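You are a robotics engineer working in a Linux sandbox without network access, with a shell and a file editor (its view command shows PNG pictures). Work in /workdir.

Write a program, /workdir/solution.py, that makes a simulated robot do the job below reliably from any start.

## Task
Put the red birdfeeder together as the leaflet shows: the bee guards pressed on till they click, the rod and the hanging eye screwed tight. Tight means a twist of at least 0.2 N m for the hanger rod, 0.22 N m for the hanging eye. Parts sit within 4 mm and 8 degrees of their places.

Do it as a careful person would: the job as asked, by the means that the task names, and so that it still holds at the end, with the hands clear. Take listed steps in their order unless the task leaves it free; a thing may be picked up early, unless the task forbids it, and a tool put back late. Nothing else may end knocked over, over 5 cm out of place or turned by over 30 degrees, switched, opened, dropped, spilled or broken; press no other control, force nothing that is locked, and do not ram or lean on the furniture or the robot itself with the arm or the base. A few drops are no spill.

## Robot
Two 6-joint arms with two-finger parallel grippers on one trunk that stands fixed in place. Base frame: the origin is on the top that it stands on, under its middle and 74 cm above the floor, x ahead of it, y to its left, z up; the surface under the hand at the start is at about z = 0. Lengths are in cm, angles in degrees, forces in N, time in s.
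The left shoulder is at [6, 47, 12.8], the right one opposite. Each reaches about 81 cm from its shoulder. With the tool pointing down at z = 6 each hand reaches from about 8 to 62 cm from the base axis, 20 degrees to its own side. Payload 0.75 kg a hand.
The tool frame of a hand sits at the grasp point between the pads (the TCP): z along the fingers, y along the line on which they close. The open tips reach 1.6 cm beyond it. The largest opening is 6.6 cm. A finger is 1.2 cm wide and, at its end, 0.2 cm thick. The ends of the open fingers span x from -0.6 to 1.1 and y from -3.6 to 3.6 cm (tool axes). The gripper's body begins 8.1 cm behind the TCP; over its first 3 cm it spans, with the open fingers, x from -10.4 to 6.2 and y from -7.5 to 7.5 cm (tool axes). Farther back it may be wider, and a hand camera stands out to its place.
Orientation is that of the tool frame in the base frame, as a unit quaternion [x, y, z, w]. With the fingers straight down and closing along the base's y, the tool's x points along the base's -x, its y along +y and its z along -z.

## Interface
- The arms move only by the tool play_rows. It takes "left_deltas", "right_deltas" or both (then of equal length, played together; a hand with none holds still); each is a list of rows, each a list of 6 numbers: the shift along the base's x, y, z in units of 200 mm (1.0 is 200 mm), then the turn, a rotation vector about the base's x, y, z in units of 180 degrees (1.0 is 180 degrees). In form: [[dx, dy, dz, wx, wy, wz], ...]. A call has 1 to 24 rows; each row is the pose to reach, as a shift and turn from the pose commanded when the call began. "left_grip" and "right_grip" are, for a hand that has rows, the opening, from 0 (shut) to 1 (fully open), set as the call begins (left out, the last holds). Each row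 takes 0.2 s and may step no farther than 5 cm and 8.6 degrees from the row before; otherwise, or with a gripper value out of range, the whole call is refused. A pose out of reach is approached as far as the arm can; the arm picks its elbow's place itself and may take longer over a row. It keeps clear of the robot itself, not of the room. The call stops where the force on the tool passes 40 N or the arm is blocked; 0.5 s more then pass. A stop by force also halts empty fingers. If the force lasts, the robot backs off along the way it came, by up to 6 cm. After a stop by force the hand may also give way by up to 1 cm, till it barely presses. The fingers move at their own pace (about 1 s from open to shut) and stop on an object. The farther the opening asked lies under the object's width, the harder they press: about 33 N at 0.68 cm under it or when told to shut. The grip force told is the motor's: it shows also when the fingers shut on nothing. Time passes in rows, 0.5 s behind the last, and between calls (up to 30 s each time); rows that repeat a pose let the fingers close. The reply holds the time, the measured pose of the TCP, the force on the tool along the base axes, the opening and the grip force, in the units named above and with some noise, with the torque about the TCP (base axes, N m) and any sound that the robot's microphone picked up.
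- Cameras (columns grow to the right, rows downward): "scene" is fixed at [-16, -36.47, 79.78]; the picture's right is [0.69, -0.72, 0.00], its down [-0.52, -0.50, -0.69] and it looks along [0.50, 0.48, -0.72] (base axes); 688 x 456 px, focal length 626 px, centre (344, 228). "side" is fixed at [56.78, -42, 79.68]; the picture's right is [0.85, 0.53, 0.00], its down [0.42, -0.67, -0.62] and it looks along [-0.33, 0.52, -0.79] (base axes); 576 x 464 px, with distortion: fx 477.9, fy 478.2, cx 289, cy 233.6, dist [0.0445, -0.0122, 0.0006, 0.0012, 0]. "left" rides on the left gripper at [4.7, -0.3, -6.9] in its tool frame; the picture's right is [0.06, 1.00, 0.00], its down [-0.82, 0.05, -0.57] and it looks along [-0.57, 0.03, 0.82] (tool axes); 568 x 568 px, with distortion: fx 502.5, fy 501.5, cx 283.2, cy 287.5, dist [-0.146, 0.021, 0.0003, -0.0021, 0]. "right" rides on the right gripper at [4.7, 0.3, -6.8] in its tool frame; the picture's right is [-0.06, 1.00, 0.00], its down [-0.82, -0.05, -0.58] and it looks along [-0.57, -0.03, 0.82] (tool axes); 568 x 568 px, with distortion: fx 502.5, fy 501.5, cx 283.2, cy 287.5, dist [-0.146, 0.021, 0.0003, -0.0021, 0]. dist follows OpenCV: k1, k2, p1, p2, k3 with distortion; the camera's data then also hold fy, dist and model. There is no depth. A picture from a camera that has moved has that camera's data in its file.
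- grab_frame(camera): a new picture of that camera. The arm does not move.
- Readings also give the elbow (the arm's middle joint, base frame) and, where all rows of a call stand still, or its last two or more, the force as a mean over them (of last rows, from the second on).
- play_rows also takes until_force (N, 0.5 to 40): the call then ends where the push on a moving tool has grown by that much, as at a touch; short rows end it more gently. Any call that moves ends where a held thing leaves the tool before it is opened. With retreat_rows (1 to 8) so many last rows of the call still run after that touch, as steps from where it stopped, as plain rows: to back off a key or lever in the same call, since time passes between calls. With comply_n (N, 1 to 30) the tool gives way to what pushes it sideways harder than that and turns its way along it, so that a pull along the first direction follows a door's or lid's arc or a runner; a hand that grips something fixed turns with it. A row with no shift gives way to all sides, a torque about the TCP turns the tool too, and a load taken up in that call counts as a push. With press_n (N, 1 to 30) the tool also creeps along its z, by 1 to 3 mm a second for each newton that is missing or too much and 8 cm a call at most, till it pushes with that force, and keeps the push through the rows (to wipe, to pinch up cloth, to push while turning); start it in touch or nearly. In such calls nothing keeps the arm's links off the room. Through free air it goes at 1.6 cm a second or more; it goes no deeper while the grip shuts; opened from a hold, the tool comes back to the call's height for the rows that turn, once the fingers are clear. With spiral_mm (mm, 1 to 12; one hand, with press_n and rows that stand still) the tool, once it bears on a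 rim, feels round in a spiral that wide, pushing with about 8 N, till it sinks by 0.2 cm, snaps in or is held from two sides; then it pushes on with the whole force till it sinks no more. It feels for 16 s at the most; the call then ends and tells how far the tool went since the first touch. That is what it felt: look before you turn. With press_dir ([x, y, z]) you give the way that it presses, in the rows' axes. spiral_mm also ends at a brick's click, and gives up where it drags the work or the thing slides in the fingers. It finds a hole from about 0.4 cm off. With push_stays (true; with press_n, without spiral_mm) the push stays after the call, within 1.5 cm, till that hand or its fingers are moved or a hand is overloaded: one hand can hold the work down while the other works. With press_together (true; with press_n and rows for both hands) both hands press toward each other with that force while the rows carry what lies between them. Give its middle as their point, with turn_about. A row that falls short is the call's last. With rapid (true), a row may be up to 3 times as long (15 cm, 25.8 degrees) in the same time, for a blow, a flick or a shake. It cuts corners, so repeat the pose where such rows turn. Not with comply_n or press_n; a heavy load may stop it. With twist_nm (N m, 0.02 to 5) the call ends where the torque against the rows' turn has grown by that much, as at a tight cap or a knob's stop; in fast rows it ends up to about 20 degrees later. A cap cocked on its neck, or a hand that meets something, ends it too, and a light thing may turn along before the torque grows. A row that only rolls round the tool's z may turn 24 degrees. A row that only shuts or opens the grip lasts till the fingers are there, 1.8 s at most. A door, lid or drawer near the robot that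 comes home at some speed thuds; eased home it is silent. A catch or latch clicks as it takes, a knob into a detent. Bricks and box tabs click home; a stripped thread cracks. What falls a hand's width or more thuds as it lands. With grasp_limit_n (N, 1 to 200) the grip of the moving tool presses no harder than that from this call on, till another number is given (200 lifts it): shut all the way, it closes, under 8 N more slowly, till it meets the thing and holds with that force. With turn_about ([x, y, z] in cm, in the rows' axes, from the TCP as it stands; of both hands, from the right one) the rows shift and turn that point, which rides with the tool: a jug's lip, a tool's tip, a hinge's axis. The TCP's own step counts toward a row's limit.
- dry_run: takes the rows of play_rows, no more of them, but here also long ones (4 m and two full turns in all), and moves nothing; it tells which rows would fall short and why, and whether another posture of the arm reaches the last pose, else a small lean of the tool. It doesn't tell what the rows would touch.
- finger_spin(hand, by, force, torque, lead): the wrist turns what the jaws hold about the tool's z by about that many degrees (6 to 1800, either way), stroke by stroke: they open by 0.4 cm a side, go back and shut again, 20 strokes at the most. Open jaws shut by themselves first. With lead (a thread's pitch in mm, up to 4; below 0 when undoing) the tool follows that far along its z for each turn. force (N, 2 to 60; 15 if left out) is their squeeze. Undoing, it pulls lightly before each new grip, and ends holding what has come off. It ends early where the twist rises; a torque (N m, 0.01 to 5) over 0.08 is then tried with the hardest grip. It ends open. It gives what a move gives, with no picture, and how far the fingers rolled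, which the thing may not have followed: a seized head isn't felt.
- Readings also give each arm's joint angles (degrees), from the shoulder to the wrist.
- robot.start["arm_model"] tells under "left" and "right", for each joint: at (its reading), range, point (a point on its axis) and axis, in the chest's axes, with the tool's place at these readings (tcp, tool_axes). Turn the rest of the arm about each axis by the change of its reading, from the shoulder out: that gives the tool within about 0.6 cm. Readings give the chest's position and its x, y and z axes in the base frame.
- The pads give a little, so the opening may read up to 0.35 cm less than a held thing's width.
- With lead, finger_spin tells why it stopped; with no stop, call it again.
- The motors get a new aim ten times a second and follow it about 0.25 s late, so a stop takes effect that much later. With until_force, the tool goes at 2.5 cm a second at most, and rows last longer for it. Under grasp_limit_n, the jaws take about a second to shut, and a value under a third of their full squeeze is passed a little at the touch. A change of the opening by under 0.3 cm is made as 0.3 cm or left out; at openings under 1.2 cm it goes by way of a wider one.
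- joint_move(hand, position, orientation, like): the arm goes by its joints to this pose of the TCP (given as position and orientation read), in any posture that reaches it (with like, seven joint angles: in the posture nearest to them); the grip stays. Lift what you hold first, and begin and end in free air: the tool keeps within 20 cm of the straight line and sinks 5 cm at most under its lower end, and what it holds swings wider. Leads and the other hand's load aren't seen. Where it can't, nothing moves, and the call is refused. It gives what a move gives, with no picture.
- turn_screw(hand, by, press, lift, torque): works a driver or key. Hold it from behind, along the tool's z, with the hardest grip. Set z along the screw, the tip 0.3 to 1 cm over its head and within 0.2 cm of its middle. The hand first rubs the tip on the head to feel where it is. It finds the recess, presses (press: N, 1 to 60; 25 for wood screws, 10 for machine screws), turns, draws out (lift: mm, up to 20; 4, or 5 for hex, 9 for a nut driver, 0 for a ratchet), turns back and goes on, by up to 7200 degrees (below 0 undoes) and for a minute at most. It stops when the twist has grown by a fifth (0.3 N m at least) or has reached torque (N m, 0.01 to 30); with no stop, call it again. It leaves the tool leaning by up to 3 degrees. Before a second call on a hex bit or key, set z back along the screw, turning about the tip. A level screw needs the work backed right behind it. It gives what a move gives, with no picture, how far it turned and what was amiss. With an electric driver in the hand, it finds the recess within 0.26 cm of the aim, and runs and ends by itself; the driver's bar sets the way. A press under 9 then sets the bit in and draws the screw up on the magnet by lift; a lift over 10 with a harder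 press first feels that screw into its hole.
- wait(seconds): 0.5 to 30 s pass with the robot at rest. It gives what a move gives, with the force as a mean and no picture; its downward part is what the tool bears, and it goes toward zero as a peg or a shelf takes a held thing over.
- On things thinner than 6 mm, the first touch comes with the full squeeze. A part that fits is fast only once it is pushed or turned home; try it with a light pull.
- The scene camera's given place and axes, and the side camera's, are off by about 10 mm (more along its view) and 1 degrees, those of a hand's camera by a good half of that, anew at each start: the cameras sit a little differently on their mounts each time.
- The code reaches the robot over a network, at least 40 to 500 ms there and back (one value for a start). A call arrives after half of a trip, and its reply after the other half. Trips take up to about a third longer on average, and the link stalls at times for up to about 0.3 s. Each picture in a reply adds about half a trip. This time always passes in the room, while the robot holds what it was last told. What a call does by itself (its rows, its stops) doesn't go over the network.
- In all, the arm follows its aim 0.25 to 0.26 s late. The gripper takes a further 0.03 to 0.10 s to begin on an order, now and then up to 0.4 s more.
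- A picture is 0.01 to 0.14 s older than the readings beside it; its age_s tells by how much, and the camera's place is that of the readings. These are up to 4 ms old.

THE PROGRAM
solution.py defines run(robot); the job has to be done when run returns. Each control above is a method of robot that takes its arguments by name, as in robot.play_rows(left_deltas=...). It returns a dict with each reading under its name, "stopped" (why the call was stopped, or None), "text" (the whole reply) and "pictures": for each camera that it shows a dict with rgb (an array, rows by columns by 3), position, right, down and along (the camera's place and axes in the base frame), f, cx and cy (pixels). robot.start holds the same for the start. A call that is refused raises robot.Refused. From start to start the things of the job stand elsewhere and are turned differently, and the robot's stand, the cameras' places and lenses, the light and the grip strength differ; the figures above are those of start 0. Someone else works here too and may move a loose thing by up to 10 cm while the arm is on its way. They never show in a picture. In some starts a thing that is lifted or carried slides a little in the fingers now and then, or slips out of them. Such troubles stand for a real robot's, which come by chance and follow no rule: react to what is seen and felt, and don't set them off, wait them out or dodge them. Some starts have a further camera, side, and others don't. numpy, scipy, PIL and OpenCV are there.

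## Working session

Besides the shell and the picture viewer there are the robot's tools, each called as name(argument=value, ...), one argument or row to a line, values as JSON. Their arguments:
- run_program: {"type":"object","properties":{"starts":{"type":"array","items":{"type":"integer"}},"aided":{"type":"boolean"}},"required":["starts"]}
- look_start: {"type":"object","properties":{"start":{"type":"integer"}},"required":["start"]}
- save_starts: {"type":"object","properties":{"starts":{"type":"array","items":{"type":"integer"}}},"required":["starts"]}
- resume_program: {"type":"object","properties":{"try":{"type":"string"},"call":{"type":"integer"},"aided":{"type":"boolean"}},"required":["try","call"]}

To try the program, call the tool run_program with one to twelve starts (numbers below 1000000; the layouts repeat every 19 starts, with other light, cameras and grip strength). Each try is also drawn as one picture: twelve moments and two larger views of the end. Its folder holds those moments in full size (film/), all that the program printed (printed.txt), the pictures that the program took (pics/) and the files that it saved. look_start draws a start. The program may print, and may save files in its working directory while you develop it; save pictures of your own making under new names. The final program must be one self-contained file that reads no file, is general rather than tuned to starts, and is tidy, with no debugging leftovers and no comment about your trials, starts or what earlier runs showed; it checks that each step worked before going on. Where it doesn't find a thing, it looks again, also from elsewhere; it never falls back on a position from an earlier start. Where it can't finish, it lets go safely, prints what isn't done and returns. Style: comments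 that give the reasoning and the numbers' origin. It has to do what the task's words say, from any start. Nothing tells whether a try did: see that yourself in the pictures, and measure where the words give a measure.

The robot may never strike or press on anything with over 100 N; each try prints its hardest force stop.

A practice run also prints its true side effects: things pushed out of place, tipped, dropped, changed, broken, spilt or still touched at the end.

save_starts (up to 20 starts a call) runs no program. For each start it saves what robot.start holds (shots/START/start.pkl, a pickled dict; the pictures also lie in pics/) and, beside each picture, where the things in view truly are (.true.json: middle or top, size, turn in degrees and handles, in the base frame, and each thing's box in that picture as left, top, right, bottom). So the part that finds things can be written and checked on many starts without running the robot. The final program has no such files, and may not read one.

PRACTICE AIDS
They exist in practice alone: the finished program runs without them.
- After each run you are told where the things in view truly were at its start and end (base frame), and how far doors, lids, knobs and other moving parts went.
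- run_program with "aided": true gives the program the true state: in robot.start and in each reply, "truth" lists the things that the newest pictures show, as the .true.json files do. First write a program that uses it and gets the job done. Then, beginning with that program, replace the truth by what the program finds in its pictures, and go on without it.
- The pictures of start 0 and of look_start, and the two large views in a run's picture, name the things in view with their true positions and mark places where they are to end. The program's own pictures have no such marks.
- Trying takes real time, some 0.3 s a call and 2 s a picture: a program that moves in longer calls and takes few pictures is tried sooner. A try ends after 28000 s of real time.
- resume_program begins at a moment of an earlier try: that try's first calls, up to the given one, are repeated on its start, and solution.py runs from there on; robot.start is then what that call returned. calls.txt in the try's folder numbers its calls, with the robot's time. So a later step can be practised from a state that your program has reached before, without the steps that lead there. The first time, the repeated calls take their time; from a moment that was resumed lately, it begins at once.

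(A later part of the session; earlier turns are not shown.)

```bash
cd /workdir && cat src/40_find.py src/50_calibrate.py src/60_room.py
```

```text
# ------------------------------------------------------------- finding things

def circle(r, z, n=32):
    angles = np.arange(n) * 2 * np.pi / n
    return np.c_[r * np.cos(angles), r * np.sin(angles), np.full(n, z)]


def drum(r, low, high):
    return np.r_[circle(r, low), circle(r, high)]


def hoop(r, thickness, n=24):
    """A level ring of round wire about the origin, in convex pieces."""
    cuts = [np.array([(r + x) * spoke + y * UP for x, y, _ in circle(thickness / 2, 0, 8)])
            for spoke in circle(1, 0, n)]
    return [np.r_[cuts[k - 1], cuts[k]] for k in range(n)]


def tint(rgb, name):
    """How much each pixel looks like the named colour, from 0 to 1."""
    r, g, b = rgb[..., 0], rgb[..., 1], rgb[..., 2]
    if name == "red":
        return ramp((r - np.maximum(g, b)) / (r + 0.1), 0.15, 0.5)
    if name == "yellow":        # guards and brass
        return ramp((g - b) / (g + 0.1), 0.12, 0.45) * ramp(r / (g + 0.01), 0.8, 0.95) * ramp(g / (r + 0.01), 0.35, 0.5)
    if name == "green":
        return ramp((g - np.maximum(r, b)) / (g + 0.1), 0.05, 0.3)
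    if name == "white":
        return ramp(rgb.min(-1), 0.5, 0.75) * ramp(rgb.min(-1) / (rgb.max(-1) + 0.01), 0.6, 0.75)
    if name == "black":
        # On a logarithmic scale it stands out as well in the hand's own shadow as in the light.
        return ramp(np.log(rgb.max(-1) + 0.02), -0.1, -1.3) * ramp(np.ptp(rgb, axis=-1) / (rgb.max(-1) + 0.1), 0.45, 0.25)
    return 1 - (r + g) / 2      # "dim", and not clipped, so that a hole's edge stays where it is


def islands(image):
    """An image without the patches that run out of it, as the black fingers and arms do."""
    labels = cv2.connectedComponents((image > 0.5).astype(np.uint8))[1]
    edge = np.r_[labels[0], labels[-1], labels[:, 0], labels[:, -1]]
    return image * ~np.isin(labels, np.r_[0, edge])


def summit(three):
    """Where the parabola through three neighbours peaks."""
    return float(np.clip((three[2] - three[0]) / max(4 * three[1] - 2 * three[0] - 2 * three[2], 1e-9), -1, 1))


def match(shot, image, shape, place, reach, band=0.15, nested=False):
    """Slide the outline of a shape (convex pieces about place) over an image, by reach at most.

    Gives the place where the image steps most across the outline, and that step. Only a
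    narrow band along the outline counts, so a finger that hides a piece of it does no harm.
    Of nested pieces, each is a step further in than the one before.
    """
    shape = [piece for piece in shape if shot.project(place + piece).min() > -900]
    if not shape:
        return place, 0.0
    points, cuts = np.concatenate(shape), np.cumsum([len(piece) for piece in shape])[:-1]
    middle = points.mean(0)
    for _ in range(2):
        corners = shot.project(place + points)
        if corners.min() < -900:
            return place, 0.0
        scale = shot.focal[0] / ((place + middle - shot.c) @ shot.R[:, 2])
        blur, play = max(band * scale, 1.3), int(reach * scale) + 2
        low = np.floor(corners.min(0) - 2.5 * blur)
        size = (np.ceil(corners.max(0) + 2.5 * blur) - low + 1).astype(int)
        fine = np.zeros(size[::-1] * 3, np.uint8)
        for k, piece in enumerate(np.split(np.rint(((corners - low) * 3 + 1) * 16).astype(np.int32), cuts), 1):
            cv2.fillConvexPoly(fine, cv2.convexHull(piece), 255 * k / len(shape) if nested else 255, cv2.LINE_8, 4)
        mask = cv2.resize(fine, tuple(size), interpolation=cv2.INTER_AREA).astype(np.float32) / 255
        kernel = cv2.GaussianBlur(mask, (0, 0), blur / 3) - cv2.GaussianBlur(mask, (0, 0), blur)
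        window = cv2.getRectSubPix(image, tuple(size + 2 * play), tuple(low + (size - 1) / 2))
        steps = cv2.matchTemplate(window, kernel / (kernel * mask).sum(), cv2.TM_CCORR)
        row, column = np.array(np.unravel_index(steps[1:-1, 1:-1].argmax(), (2 * play - 1,) * 2)) + 1
        shift = np.array([column + summit(steps[row, column - 1:column + 2]),
                          row + summit(steps[row - 1:row + 2, column])]) - play
        place = shot.on_level(shot.project(place + middle) + shift, place[2] + middle[2])[0] - middle
        reach = min(reach, band)
    return place, float(steps[row, column])


# The stretch of table that the two arms can work on, and the cell size of maps of it.
LOW, HIGH, CELL = np.array([-4.0, -56.0]), np.array([68.0, 64.0]), 0.25


@dataclass(eq=False)
class Kind:
    """A kind of part. Heights count from its foot."""
    name: str
    colour: str
    probe: tuple            # points that have its colour, and the share of them that has to show it
    body: tuple = None      # its outline in convex pieces, and the least step of colour across that
    hole: tuple = None      # its bore's radius and height, and the radius of the plain rim
    close: list = None      # the nested outlines to go by between the fingers
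    mark: tuple = None      # what gives it away from afar: a colour, inner and outer radius, height
    radius: float = 0.0
    height: float = 0.0
    grip: tuple = (0, 0)    # where it is gripped: how far along its yaw, and how high
    pad: tuple = (0.3, 0, 1.2)      # the point of the tool that goes there: the pads' middle, near the tips
    width: float = 0.0      # the opening that is then read
    wider: float = 2.2      # and how much more the fingers open to pass
    round: bool = True

    @property
    def opening(self):
        return min(self.width + self.wider, 6.6)

    def shows(self, shot, place, yaw=0.0):
        points, share = self.probe
        pixels = shot.project(place + points @ turn([0, 0, yaw]).T)
        return shot.read(pixels[None], shot.tint(self.colour)).mean() / share

    def find(self, shot):
        """All parts of this kind that a picture shows on the table."""
        colour, inner, outer, z = self.mark
        n = int((outer + 0.7) / CELL)
        far = np.hypot(*np.mgrid[-n:n + 1, -n:n + 1]) * CELL
        mark = (far >= inner) & (far <= outer)
        around = ~mark & (far >= inner - 0.7) & (far <= outer + 0.7)
        image, enough = (islands(shot.tint(colour)), 0.25) if colour == "black" else (shot.tint(colour), 0.15)
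        votes = cv2.filter2D(shot.from_above(LOW, HIGH, z, CELL, image), -1, mark / mark.sum() - around / around.sum())
        peaks = np.argwhere((votes > enough) & (votes >= cv2.dilate(votes, np.ones((2 * n + 1,) * 2))))
        parts = []
        for guess in np.c_[LOW + peaks * CELL, np.zeros(len(peaks))]:
            # Seen flatter than 35 degrees, things hide their own holes and lie too far off to measure.
            if apart(guess, shot.c) < 1.43 * shot.c[2] and self.shows(shot, guess) > 0.6:
                part = self.measure(shot, guess, 0.7 if self.round else 2.0)
                if part and all(apart(part.place, other.place) > 1 for other in parts):
                    parts.append(part)
        return parts

    def outline(self, shot, place, reach, yaw, close=False):
        """Fit the outline; where the part isn't round, in finer and finer turns about yaw."""
        sweeps = [[0]] if self.round else [range(0, 360, 20)] * (yaw is None) + [(-14, -7, 0, 7, 14), (-3, 0, 3)]
        shape, yaw = self.close if close else self.body[0], yaw or 0.0
        for sweep in sweeps:
            fits = [(*match(shot, shot.tint(self.colour), [piece @ turn([0, 0, yaw + by]).T for piece in shape],
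                            place, reach, nested=close), yaw + by) for by in sweep]
            place, step, yaw = max(fits, key=lambda fit: fit[1])
            reach = 0.4
        return place, step, yaw

    def measure(self, shot, guess, reach, yaw=None, held=False):
        """The part whose foot lies within about reach of guess, or None.

        The fingers hide much of a held part's outline and shade it, and its hole shows
        whatever lies below, so less is asked of it.
        """
        place, fit, strict = np.array(guess, float), 1.0, 0.4 if held else 1.0
        if held and self.hole and not self.close:
            r, z, rim = self.hole
            own = np.median(shot.read(shot.project(place + circle(rim, z))[None])[0], 0)
            unlike = ramp(np.abs(shot.rgb - own).max(-1) / own.max(), 0.05, 0.25)
            place, step = match(shot, unlike, [circle(r, z)], place, reach, band=0.06)
            DBG.append((self.name, 'held', step))
            return Part(self, place) if step > 0.2 else None
        if self.body:
            place, fit, yaw = self.outline(shot, place, reach, yaw, held and bool(self.close))
            DBG.append((self.name, 'body', fit))
            if fit < strict * self.body[1]:
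                return None
            reach = 0.25
        if self.hole and not held:
            r, z, rim = self.hole
            place, step = match(shot, shot.tint("dim"), [circle(r, z)], place, reach, band=min(0.12, r * 0.6))
            around = shot.project(place + circle(rim, z))[None]
            light, finger = 1 - shot.read(around, shot.tint("dim")), shot.read(around, shot.tint("black")).mean() > 0.5
            DBG.append((self.name, 'hole', step / max(np.median(light), 0.01), light.min() / max(np.median(light), 0.01)))
            if step < 0.33 * np.median(light) or light.min() < 0.7 * np.median(light) or finger:
                return None
        DBG.append((self.name, 'probe', self.shows(shot, place, yaw or 0.0)))
        return Part(self, place, yaw or 0.0, fit) if self.shows(shot, place, yaw or 0.0) > strict else None

DBG = []

@dataclass(eq=False)
class Part:
    kind: Kind
    place: np.ndarray       # the middle of its foot
    yaw: float = 0.0
    fit: float = 1.0        # the step of colour across its outline
    sightings: int = 1      # none where it has gone missing


# The parts' sizes were measured in close-ups of the hand cameras.
DISH = Kind("dish", "red", (circle(9.55, 1.8), 0.3), body=([piece + 1.8 * UP for piece in hoop(9.55, 0.7)], 0.25),
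            mark=("red", 9.25, 9.85, 1.8), radius=10.0, height=6.9, grip=(0, 3.8), width=1.15)
COVER = Kind("cover", "red", (np.r_[circle(2.5, 1.2), circle(4, 1.2)], 0.5), hole=(0.66, 2.9, 1.1),
             mark=("dim", 0, 0.66, 2.9), radius=7.45, height=2.9, grip=(0, 2.1), width=2.9)
FLOWER = Kind("flower", "white", (circle(0.9, 0.95), 0.9), hole=(0.44, 0.85, 0.75),
              mark=("dim", 0, 0.44, 0.85), radius=1.75, height=1.3, grip=(0, 0.8), width=3.25)
GUARD_BODY = [np.r_[drum(0.73, 0, 1.4), circle(0.5, 1.73)]]
GUARD = Kind("bee guard", "yellow", (circle(0.4, 1.73), 0.35), hole=(0.18, 1.73, 0.38), body=(GUARD_BODY, 0.6), close=GUARD_BODY,
             mark=("yellow", 0, 0.8, 0.9), radius=0.75, height=1.73, grip=(0, 1.2), width=1.35)
# The rod's knurled base mirrors what is around it, the face on top of that doesn't.
ROD = Kind("rod", "yellow", (np.r_[circle(1, 2.2, 8), circle(0.6, 7.2, 8)], 0.6), close=[drum(1.3, 0, 2.08), circle(1.32, 2.08)],
           body=([drum(1.3, 0, 2.2), drum(0.4, 2.2, 6.8), drum(0.9, 6.8, 7.2), drum(0.3, 7.2, 11.0)], 0.4),
           mark=("yellow", 0, 1.4, 1.1), radius=1.35, height=11.0, grip=(0, 4.0), width=0.85, wider=3.8)
# It is carried by its shaft, but only the knurl takes the twist. The tips just get there, with the
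# rod's top 0.4 cm short of the palm. What is screwed has to lie on the wrist's axis.
KNURL = replace(ROD, grip=(0, 2.1), pad=(0, 0, 1.2), width=2.55, wider=2.2)
MOAT = Kind("moat", "green", (circle(2.1, 2.4), 0.6), hole=(0.36, 2.6, 0.58),
            body=([np.r_[circle(2.2, 0), circle(2.45, 2.4)]], 0.3),
            mark=("green", 0, 2.5, 1.3), radius=2.5, height=2.6, grip=(0, 1.8), width=4.85)
# The eye is a barrel with a ring on top. Its yaw is the way that the ring spans, or points as it lies.
EYE_BODY = [drum(1.28, 0, 1.9)] + [piece @ turn([90, 0, 0]) + 3.4 * UP for piece in hoop(1.37, 0.6, 16)]
EYE = Kind("eye", "black", (circle(0.8, 1.9), 0.55), body=(EYE_BODY, 0.42), mark=("black", 0, 1.4, 1.0),
           radius=1.7, height=5.1, grip=(0, 0.9), pad=(0, 0, 1.2), width=2.45, round=False)
LYING_EYE = Kind("eye", "black", (circle(0.7, 1.25) - [0.8, 0, 0], 0.4),
                 body=([(piece - 2.55 * UP)[:, [2, 0, 1]] + 1.25 * UP for piece in EYE_BODY], 0.35),
                 mark=("black", 0, 1.6, 1.25), radius=2.7, height=2.6, grip=(0.85, 1.25), pad=(0.2, 0, 0.7),
                 width=3.2, round=False)

# What the parts go onto. Their heights count from the table.
POST = Kind("post", "yellow", (circle(0.1, 6.55), 0.3), body=([drum(0.6, 2.35, 5.35), drum(0.3, 5.35, 6.85)], 0.3), height=6.85)
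STUD = Kind("stud", "yellow", POST.probe, body=([circle(0.6, 5.35), drum(0.3, 5.35, 6.85)], 0.3), height=6.85)
PEG = Kind("peg", "red", (circle(0.3, 5.4), 1e-3), hole=(0.16, 5.4, 0.27), height=5.4)
ROD_TOP = Kind("rod's top", "yellow", (circle(0.1, 16), 0.3), body=([drum(0.9, 12.3, 12.7), drum(0.3, 12.7, 16.5)], 0.3), height=16.5)
ROD_TIP = Kind("rod's tip", "yellow", ROD_TOP.probe, body=([drum(0.3, 15.3, 16.5)], 0.3), height=16.5)
# ------------------------------------------------------------ self-calibration

# The inner corners of the open fingertips on the camera's side, in the tool frame.
CORNERS = np.array([[0.82, -3.33, 1.6], [0.82, 3.33, 1.6]])


def fingertips(shots):
    """Lines of sight to the two corners. The fingers are what stays dark in the pictures of a hand."""
    light = np.sort([shot.rgb.mean(-1) for shot in shots], 0)[-2]
    dark = cv2.resize(light, None, fx=3, fy=3, interpolation=cv2.INTER_LINEAR) < 0.7
    labels = cv2.connectedComponents(dark.astype(np.uint8))[1]
    corners = []
    for inward, edge in ((1, labels[:, 15]), (-1, labels[:, -15])):
        rows, columns = np.nonzero(labels == np.bincount(edge[edge > 0], minlength=1).argmax())
        best = (inward * columns - rows).argmax()
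        corners.append((np.array([columns[best], rows[best]]) - 1) / 3)
    return shots[0].rays(corners)


def settle(misfit, x, rounds=3):
    """Least squares for unknowns of size about 1, in which pairs that fit badly lose their weight."""
    for _ in range(rounds):
        r = misfit(x).ravel()
        J = np.array([(misfit(x + 1e-3 * e).ravel() - r) / 1e-3 for e in np.eye(len(x))]).T
        step = np.zeros(len(x))
        for _ in range(10):
            weight = np.repeat(1 / (1 + ((r + J @ step).reshape(-1, 2) ** 2).sum(1) / 4), 2)
            step = -np.linalg.solve(J.T * weight @ J + np.eye(len(x)), J.T * weight @ r + x)
        x = x + step
    return x


def calibrate(arms, shots, gates):
    """Find the errors of both arms under which all pictures agree.

    A part's height is known, so each sighting gives a place. Sightings of one kind that lie
    within a gate of each other are taken for the same part, and the gate narrows step by step.
    The fingertips tie each camera to its tool. Gives, for each arm, how many of its sightings
    are borne out by another picture.
    """
    kinds = [DISH, COVER, FLOWER, GUARD, MOAT]
    levels = np.array([kind.hole[1] if kind.hole else kind.mark[3] for kind in kinds])
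    found = [(i, k, *((part.place + levels[k] * UP - shot.c) @ shot.R))
             for i, shot in enumerate(shots) for k, kind in enumerate(kinds) for part in kind.find(shot)]
    if not found:
        return np.zeros(len(arms), int)
    found = np.array(found)
    picture, kind, sight = found[:, 0].astype(int), found[:, 1].astype(int), found[:, 2:]
    owner = np.array([arms.index(shot.arm) for shot in shots])
    tips = [fingertips([shot for shot in shots if shot.arm is arm]) for arm in arms]
    # A pixel covers more of the table the farther off it is; the dish's thin ring is the least sure.
    doubt = (sight[:, 2] / 30) ** 1.5 * np.where(kind == 0, 2.5, 1)

    def places(x):
        errors = x.reshape(len(arms), -1) * LIKELY
        c, R = map(np.array, zip(*[shot.posed(errors[a]) for shot, a in zip(shots, owner)]))
        way = np.einsum("nij,nj->ni", R[picture], sight)
        return (c[picture] + way * ((levels[kind] - c[picture, 2]) / way[:, 2])[:, None])[:, :2]

    def gaps(x):
        at = places(x)
        same = (kind[:, None] == kind) & (picture[:, None] != picture)
        return np.where(same, np.linalg.norm(at[:, None] - at, axis=2), np.inf)

    def misfit(x):
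        at = places(x)
        misses = [(at[a] - at[b]) / np.hypot(doubt[a], doubt[b])[:, None] / (gate / 7)]
        for arm, seen, errors in zip(arms, tips, x.reshape(len(arms), -1) * LIKELY):
            corners = ((CORNERS - arm.camera[0]) @ arm.camera[1] - errors[11:14]) @ turn(errors[14:])
            misses.append((corners / corners[:, 2:] - seen)[:, :2] * 10 / (gate / 10))
        return np.concatenate(misses)

    x = np.concatenate([arm.errors / LIKELY for arm in arms])
    for gate in gates:
        a, b = np.nonzero(np.triu(gaps(x) < gate))
        x = settle(misfit, x, 2)
    for arm, errors in zip(arms, x.reshape(len(arms), -1) * LIKELY):
        arm.errors = errors
    for shot in shots:
        shot.place()
    return np.bincount(owner[picture[gaps(x).min(1) < 0.15]], minlength=len(arms))


# ------------------------------------------------------------ room for the hands

# The ways to hold the hand that are tried, by lean and yaw.
LEANS, YAWS = np.arange(-24, 25, 8), np.arange(0, 360, 15)
AXES = np.array([[tool_axes(yaw, lean) for yaw in YAWS] for lean in LEANS])
# The hand's underside as points of the tool frame, each with the radius that it stands for:
# the box that the robot's description gives for the body, the camera, and the wrist.
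BODY = np.array([(x, y, -8.1, 2.0) for x in np.linspace(-8.4, 4.2, 5) for y in np.linspace(-5.5, 5.5, 5)]
                + [(4.7, 0, -5.5, 2.5), (5, 0, -14, 4), (-5, 0, -14, 4), (4, 0, -21, 4), (-4, 0, -21, 4)])
MAST = 3.0      # the radius of the scene camera's mast, which rises at the origin and leans back


def hand(opening, load=None):
    fingers = [(0.25, side * (opening / 2 + out), z, r) for side in (-1, 1)
               for out, z, r in ((-0.3, 1.6, 0.8), (0.3, -1, 1.0), (0.9, -4.5, 1.7))]
    foot = [(0, 0, load.pad[2] + load.grip[1], load.radius)] if load else []
    return np.r_[BODY, fingers + foot]


def grasp(kind, R):
    """From where a part stands to the TCP that grips it. Leaning tips dip, so they are set higher."""
    return (kind.grip[1] + 0.4 * abs(R[..., 2, :1])) * UP - R @ kind.pad


def hover(kind, R):
    """From that grip back along the fingers, till the tips are well over the part."""
    return -R[..., 2] * max(5.0, kind.height + 2.8 - kind.grip[1] - kind.pad[2])


class Room:
    """What stands where, and which poses and ways that leaves to the hands."""

    def __init__(self, arms):
        self.parts = []             # the dish, and whatever is still loose
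        self.top = DISH.height      # how tall the feeder has grown
        self.walls = [(x, 0, MAST, 80) for x in (0, -4, -8)] + [(*arm.shoulder[:2], 7, 16) for arm in arms]
        self.feet = [(0, 0, 4.5, 4)] + [(*arm.shoulder[:2], 11, 2.5) for arm in arms]
        self.bare = np.zeros(np.rint((HIGH - LOW) / CELL).astype(int), np.uint8)        # table seen with nothing on it
        self.clutter = np.zeros(self.bare.shape, np.float32)        # how high other things may stand

    def chart(self, shots):
        """Mark where pictures show the bare table, and reckon with other things everywhere else.

        They are taken as 7 cm high. What runs on to the far edge is a leaflet, which leans
        back at 60 degrees and is 27 cm high.
        """
        def morph(image, how, size):
            return cv2.morphologyEx(image, how, np.ones((int(size / CELL) + 1,) * 2, np.uint8))

        for shot in shots:
            rgb = shot.from_above(LOW, HIGH, 0, CELL)
            light = rgb.mean(-1)
            grey = (np.ptp(rgb, axis=-1) < 0.12 * light) & (light > 0.65) & (light < 1.12)
            self.bare |= morph(cv2.medianBlur(grey.astype(np.uint8), 7), cv2.MORPH_OPEN, 2.5)
        for part in self.parts:
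            row, column = self.cells(part.place)
            cv2.circle(self.bare, (int(column), int(row)), int((part.kind.radius + 1) / CELL), 1, -1)
        taken = morph(1 - self.bare, cv2.MORPH_OPEN, 3)
        leaflet = np.minimum.accumulate(morph(taken, cv2.MORPH_CLOSE, 4)[::-1])[::-1]
        height = np.where(leaflet, np.minimum(1.73 * CELL * leaflet.cumsum(0), 27), 7 * taken)
        self.clutter = morph(height.astype(np.float32), cv2.MORPH_DILATE, 6)        # to 3 cm around

    def cells(self, points):
        cells = np.clip(np.rint((points[..., :2] - LOW) / CELL).astype(int), 0, np.array(self.bare.shape) - 1)
        return cells[..., 0], cells[..., 1]

    def things(self, without=()):
        """What stands on the table as upright cylinders: x, y, radius and height."""
        rows = list(self.feet)
        for part in self.parts:
            if part not in without:
                sizes = [(part.kind.radius, part.kind.height)]
                if part.kind is DISH:       # the perch ring, the cover with its guards, and the middle
                    sizes = [(DISH.radius, 2.7), (COVER.radius, 6.4), (MOAT.radius, self.top)]
                rows += [(*part.place[:2], r, h) for r, h in sizes]
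        return rows

    def trespass(self, points):
        """How far the points of a hand dip into what may stand there."""
        return np.maximum(self.clutter[self.cells(points)] - points[..., 2], 0).max(-1)

    def cost(self, arm, p, R, shape, without=()):
        """How unwelcome these poses are to a hand of this shape: about 1 is fine, infinite is impossible."""
        cost = arm.awkward(p, R)
        can = np.isfinite(cost)
        points = p[can][:, None] + shape[:, :3] @ np.broadcast_to(R, p.shape + (3,))[can].transpose(0, 2, 1)
        gap = np.full(len(points), np.inf)
        for x, y, r, h in self.things(without) + self.walls:
            side = np.hypot(points[..., 0] - x, points[..., 1] - y) - r - shape[:, 3]
            gap = np.minimum(gap, np.maximum(side, points[..., 2] - h).min(-1))
        cost[can] += np.where(gap > 0, 2 * ramp(gap, 1.5, 0) ** 2, np.inf) + 0.6 * self.trespass(points[:, :len(BODY)] - UP)
        return cost

    def holds(self, arm, kind, spots, without, axes=AXES):
        """The cost of gripping a part, or of letting it go, by spot, lean and yaw. The tall rod allows no lean."""
        p, shape = spots[:, None, None] + grasp(kind, axes), hand(kind.opening)
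        cost = np.maximum(self.cost(arm, p, axes, shape, without), self.cost(arm, p + hover(kind, axes), axes, shape, without))
        if axes is AXES:
            cost += np.where(abs(LEANS) <= (0 if kind is ROD else 24), abs(LEANS) / 20, np.inf)[:, None]
        return cost

    def grips(self, arm, part, axes=AXES):
        """The cost of gripping a part where it is, by lean and yaw."""
        fits = part.kind.round | (abs(wrap(YAWS - part.yaw, 180 if axes is AXES else 360)) <= 7.5)
        return np.where(fits, self.holds(arm, part.kind, part.place[None], [part], axes)[0], np.inf)

    def free(self, radius, without, gap=1.0, step=2.0):
        """Spots of the bare table where there is room for something of this radius."""
        spots = np.mgrid[LOW[0]:HIGH[0]:step, LOW[1]:HIGH[1]:step, :1].reshape(3, -1).T
        room = self.trespass(spots[:, None] + circle(radius, 0)) == 0
        for x, y, r, _ in self.things(without):
            room &= np.hypot(spots[:, 0] - x, spots[:, 1] - y) > r + radius + gap
        return spots[room]

    def way(self, arm, goal):
        """The straight line to a pose, bent round the mast and lifted over things just as far as needed.

        A load goes slower and low, so that it would not fall far.
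        """
        def spread(need):       # a detour is complete one step early, and grows by 2.5 cm a step
            steps = abs(np.arange(len(need))[:, None] - np.arange(len(need)))
            return np.maximum(need - 2.5 * np.maximum(steps - 1, 0), 0).max(1)

        shape, stride = hand(max(arm.width, 4.0)), 4.2
        if arm.load:
            shape, stride = np.r_[hand(arm.width, arm.load.kind), [(*arm.held, arm.load.kind.radius)]], 2.6
        p, R = map(np.array, zip(arm.pose(), *arm.line(arm.pose(), goal, stride)))
        points, radii = p[:, None] + shape[:, :3] @ R.transpose(0, 2, 1), shape[:, 3]
        across = (MAST + radii + 1.5) ** 2 - points[..., 1] ** 2
        ahead = spread(np.where(across > 0, np.sqrt(abs(across)) - points[..., 0], 0).max(1))
        points[..., 0] += ahead[:, None]
        need = self.trespass(points - UP)
        for x, y, r, h in self.things():
            near = np.hypot(points[..., 0] - x, points[..., 1] - y) < r + radii + 1.5
            need = np.maximum(need, np.where(near, h + 1.2 - points[..., 2], 0).max(1))
        p += np.c_[ahead, np.zeros(len(p)), spread(need)]
        return [(arm.within_reach(a, b), b) for a, b in zip(p, R)] + [goal]
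```

```bash
cd /workdir && cat src/70_hands.py
```

```text
# ------------------------------------------------------- looking and carrying

# The first look round, for either arm: bearing from its shoulder toward the other arm, distance and
# height of the TCP, and the hand's roll and lean. The views overlap and differ in every joint, as
# the calibration needs, and stay above the tallest loose part. The first is also the arm's rest.
VIEWS = [(5, 30, 25, 0, -10), (22, 21, 24, 70, -10), (40, 45, 20, 100, 0), (35, 35, 24, 0, -14),
         (62, 46, 20, -70, 0), (64, 50, 19, -160, -18), (57, 34, 25, 0, -15), (78, 31, 22, 0, -5)]
MORE_VIEWS = [(28, 38, 22, -60, -10), (48, 26, 23, 50, -15), (50, 44, 21, 30, -20), (68, 38, 22, 110, -10)]
# Where to look for what is missing; one picture shows some 12 cm to all sides.
SPOTS = [np.array([x, y, 0.0]) for x in (10, 24, 38, 52) for y in range(-36, 55, 15) if x > 10 or abs(y) < 38]
# The lying eye is taken by its ring with the hand leaning one way, and stood up by leaning it the
# other way. The body stays 3 cm over the table in both; the eye rights itself by the last 5 degrees.
TILTED, RAISED = (np.array([[tool_axes(yaw, lean) for yaw in YAWS]]) for lean in (-32, 53))


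def view(arm, way, far, z, roll, lean):
    inward = -np.sign(arm.shoulder[1])
    return at_height(arm.shoulder + far * heading(inward * way), z), tool_axes(inward * (way + roll), lean)


class Hands:
    """Both arms at the table: they find, pick up, carry and put down. One works while the other rests."""

    def __init__(self, robot):
        self.arms = [Arm(robot, side) for side in ("left", "right")]
        self.room = Room(self.arms)
        self.busy = None
        self.kinds = [DISH, COVER, FLOWER, GUARD, ROD, MOAT, LYING_EYE]
        self.loose = {kind.name: 5 if kind in (FLOWER, GUARD) else 1 for kind in self.kinds}     # what should be there

    def travel(self, arm, p, R, opening=None):
        if self.busy not in (None, arm):
            self.rest(self.busy)
        self.busy = arm
        if arm.follow(self.room.way(arm, (p, R)), opening)["stopped"]:
            raise Trouble(f"the {arm.side} arm was stopped on its way")

    def rest(self, arm):
        self.travel(arm, *view(arm, *VIEWS[0]), 6.6)
        self.busy = None

    def nearest(self, spot):
        return min(self.arms, key=lambda arm: apart(arm.shoulder, spot))

    def known(self, kind):
        return [part for part in self.room.parts if part.kind.name == kind.name and part.sightings]

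    def note(self, shot):
        """Take the parts that a picture shows into the room."""
        found = [part for kind in self.kinds if self.loose[kind.name] for part in kind.find(shot)]
        for part in found:
            # The eye fits both of its poses a little, and what sits on the feeder seems to lie behind it.
            if any(other.kind.name == part.kind.name and other.fit > part.fit and not part.kind.round for other in found):
                continue
            seen_at = part.place + (shot.c - part.place) * 5 / shot.c[2]
            if part.kind is not DISH and any(apart(seen_at, dish.place) < COVER.radius for dish in self.known(DISH)):
                continue
            alike = [old for old in self.room.parts if old.kind.name == part.kind.name]
            same = [old for old in alike if apart(old.place, part.place) < 1.5] or [old for old in alike if not old.sightings]
            if same:
                part.sightings += same[0].sightings
                vars(same[0]).update(vars(part))
            else:
                self.room.parts.append(part)

    def weed(self):
        """Where more parts were seen than there should be, keep the best attested."""
        for kind in self.kinds:
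            for part in sorted(self.known(kind), key=lambda part: -part.sightings - part.fit)[self.loose[kind.name]:]:
                self.room.parts.remove(part)

    def survey(self):
        """Look the table over, calibrate the arms by what they saw, and find the parts."""
        shots = []
        for arm in self.arms:
            arm.reckon()
            self.rest(arm)
        for views in (VIEWS, MORE_VIEWS):
            for arm in self.arms:
                for numbers in views:
                    self.travel(arm, *view(arm, *numbers), 6.6)
                    shots.append(arm.look())
            # The second round starts from the first one's result, and so pairs the sightings better.
            calibrate(self.arms, shots, (6, 4, 2.5, 1.5, 0.8))
            if calibrate(self.arms, shots, (0.8, 0.4, 0.2)).min() >= 12:
                break
        for shot in shots:
            self.note(shot)
        self.weed()
        self.room.chart(shots)
        for kind in self.kinds:
            self.search(kind, SPOTS[2])

    def regard(self, arm, spot, distance):
        """A picture of a spot, from as steeply above as suits the arm, and clear of the fingers."""
        sight = AXES @ unit(np.array([-0.47, 0, 1]))
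        p = spot - distance * sight - AXES @ arm.camera[0]
        roll = wrap(YAWS - bearing(spot - arm.shoulder)) - arm.roll(*arm.pose())
        cost = self.room.cost(arm, p, AXES, hand(6.6)) + 6 * (1 + sight[..., 2]) + abs(roll) / 200
        if not np.isfinite(cost.min()):
            raise Trouble("there is no room to look")
        self.travel(arm, p[least(cost)], AXES[least(cost)], 6.6)
        shot = arm.look()
        self.room.chart([shot])
        return shot

    def search(self, kind, near):
        """Look over the table, from near outward, till no part of this kind is missing."""
        for spot in sorted([near, *SPOTS], key=lambda spot: apart(spot, near)):
            if len(self.known(kind)) >= self.loose[kind.name]:
                break
            arm = self.nearest(spot)
            if self.busy and apart(self.busy.shoulder, spot) < 58:
                arm = self.busy
            try:
                self.note(self.regard(arm, at_height(spot, 0), 28))
            except Trouble:
                continue
        self.room.parts = [part for part in self.room.parts if part.sightings or part.kind.name != kind.name]
        self.weed()

    def candidates(self, kind):
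        """The known parts of a kind, and of them those that two pictures agree on, if there are any."""
        if not self.known(kind):
            self.search(kind, SPOTS[2])
        parts = self.known(kind)
        if not parts:
            raise Trouble(f"no {kind.name} is to be seen")
        return [part for part in parts if part.sightings > 1] or parts

    def pick(self, arm, part, R):
        """Grip a part, measure how it sits in the hand, and lift it."""
        kind = part.kind
        looks = POST if kind is DISH else kind       # from close by, little shows of the dish's rim
        self.travel(arm, part.place + grasp(kind, R) + hover(kind, R), R, 6.6)
        arm.reckon()
        shot = arm.look()
        self.room.chart([shot])
        seen = looks.measure(shot, part.place, 1.2, part.yaw)
        if not seen:
            part.sightings = 0
            raise Trouble(f"the {kind.name} isn't where it was")
        part.place, part.yaw = seen.place, seen.yaw
        if not kind.round:
            R = turn([0, 0, wrap(part.yaw - bearing(-R[:, 0]), 180)]) @ R
        target = part.place + kind.grip[0] * heading(part.yaw) + grasp(kind, R) + R @ kind.pad
        arm.approach(target, kind.pad, R, 0.12, kind.opening)
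        if arm.sink(kind.pad, target[2]) > 0.5:
            raise Trouble(f"the fingers don't get down to the {kind.name}")
        arm.grip(0)
        if abs(arm.width - kind.width) > 0.35:
            raise Trouble(f"the fingers didn't close on the {kind.name} as they should")
        # The part still stands on the table, so one picture tells where it is in the hand.
        seen = looks.measure(arm.look(), part.place, 0.5, part.yaw, held=True) or part
        p, now = arm.pose()
        arm.load, arm.held, arm.upright = part, (seen.place - p) @ now, R
        self.room.parts.remove(part)
        self.lift(arm, 2.0)

    def lift(self, arm, z):
        """Raise the foot of the held part straight up to z."""
        p, R = arm.pose()
        reply = arm.move(arm.within_reach(p + (z - arm.spot(arm.held)[2]) * UP, R), step=1.0)
        if reply["stopped"] or abs(arm.width - arm.load.kind.width) > 0.35:
            raise Trouble(f"the {arm.load.kind.name} didn't come along")

    def release(self, arm):
        kind, (p, R) = arm.load.kind, arm.pose()
        arm.grip(min(arm.width + kind.wider, 6.6))
        arm.load = None
        arm.move(p + hover(kind, R), R, step=2.0)

    def put(self, arm, spot, R, slid=0.0):
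        """Put down what the hand holds, which may hang lower than it did by up to slid."""
        part = arm.load
        self.travel(arm, *arm.above(spot, arm.held, R, 2 + slid))
        # The soft arm turns 0.2 cm too far into 2 N, which stands the part squarely on the table.
        if arm.sink(arm.held, -0.2) > 1.2 + slid:
            raise Trouble(f"something is in the way under the {part.kind.name}")
        part.place = at_height(arm.spot(arm.held), 0)
        part.yaw += bearing(-R[:, 0]) - bearing(-arm.upright[:, 0])
        part.sightings = 2
        self.room.parts.append(part)
        self.release(arm)

    def put_aside(self, arm):
        """Put down what the hand holds, on the handiest free spot."""
        kind, axes = arm.load.kind, np.array([[turn([0, 0, by]) @ arm.upright for by in YAWS]])
        spots = self.room.free(kind.radius, [])
        cost = self.room.holds(arm, kind, spots, [], axes)[:, 0]
        cost += 0.1 * np.linalg.norm(spots - arm.spot(arm.held), axis=1)[:, None]
        if not np.isfinite(cost).any():
            raise Trouble(f"there is no room to put the {kind.name} down")
        spot, yaw = least(cost)
        self.put(arm, spots[spot], axes[0, yaw], slid=min(kind.height - kind.grip[1], 3))

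    def carry(self, part, onward, most=np.inf, stand=False):
        """Move a part to the free spot from which it can best go on, if that costs less than most.

        onward gives the cost of going on from spots, by spot and by the part's yaw there.
        With stand, the lying eye is stood up on the way.
        """
        kind, before, after = (EYE, TILTED, RAISED) if stand else (part.kind, AXES, AXES)
        spots = self.room.free(kind.radius, [part], step=1.0 if kind is DISH else 2.0)
        later = onward(spots) + 0.03 * np.linalg.norm(spots - part.place, axis=1)[:, None]
        spots, later = spots[later.min(1) < most], later[later.min(1) < most]
        turned = np.rint((part.yaw + 90 * stand + YAWS - YAWS[:, None]) / 15).astype(int) % len(YAWS)
        plan = None
        for arm in self.arms:
            grips = self.room.grips(arm, part, before)
            if len(spots) and grips.min() < most:
                # By spot, lean, the yaw to pick it up with and the yaw to put it down with.
                cost = (grips[..., None] + self.room.holds(arm, kind, spots, [part], after)[:, :, None]
                        + later[:, None, turned])
                if cost.min() < most:
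                    most, plan = cost.min(), (arm, *least(cost))
        if not plan:
            return False
        arm, spot, lean, first, second = plan
        self.pick(arm, part, before[lean, first])
        if part.kind is LYING_EYE and EYE not in self.kinds:
            self.kinds.append(EYE)
        if stand:       # its foot is now the end of its barrel, and its ring spans from pad to pad
            arm.held = arm.held + (1.25 * UP - 2.55 * heading(part.yaw)) @ arm.upright
            arm.upright = tool_axes(part.yaw, 53)
            part.kind, part.yaw = EYE, part.yaw + 90
        self.put(arm, spots[spot], after[lean, second])
        return True
```

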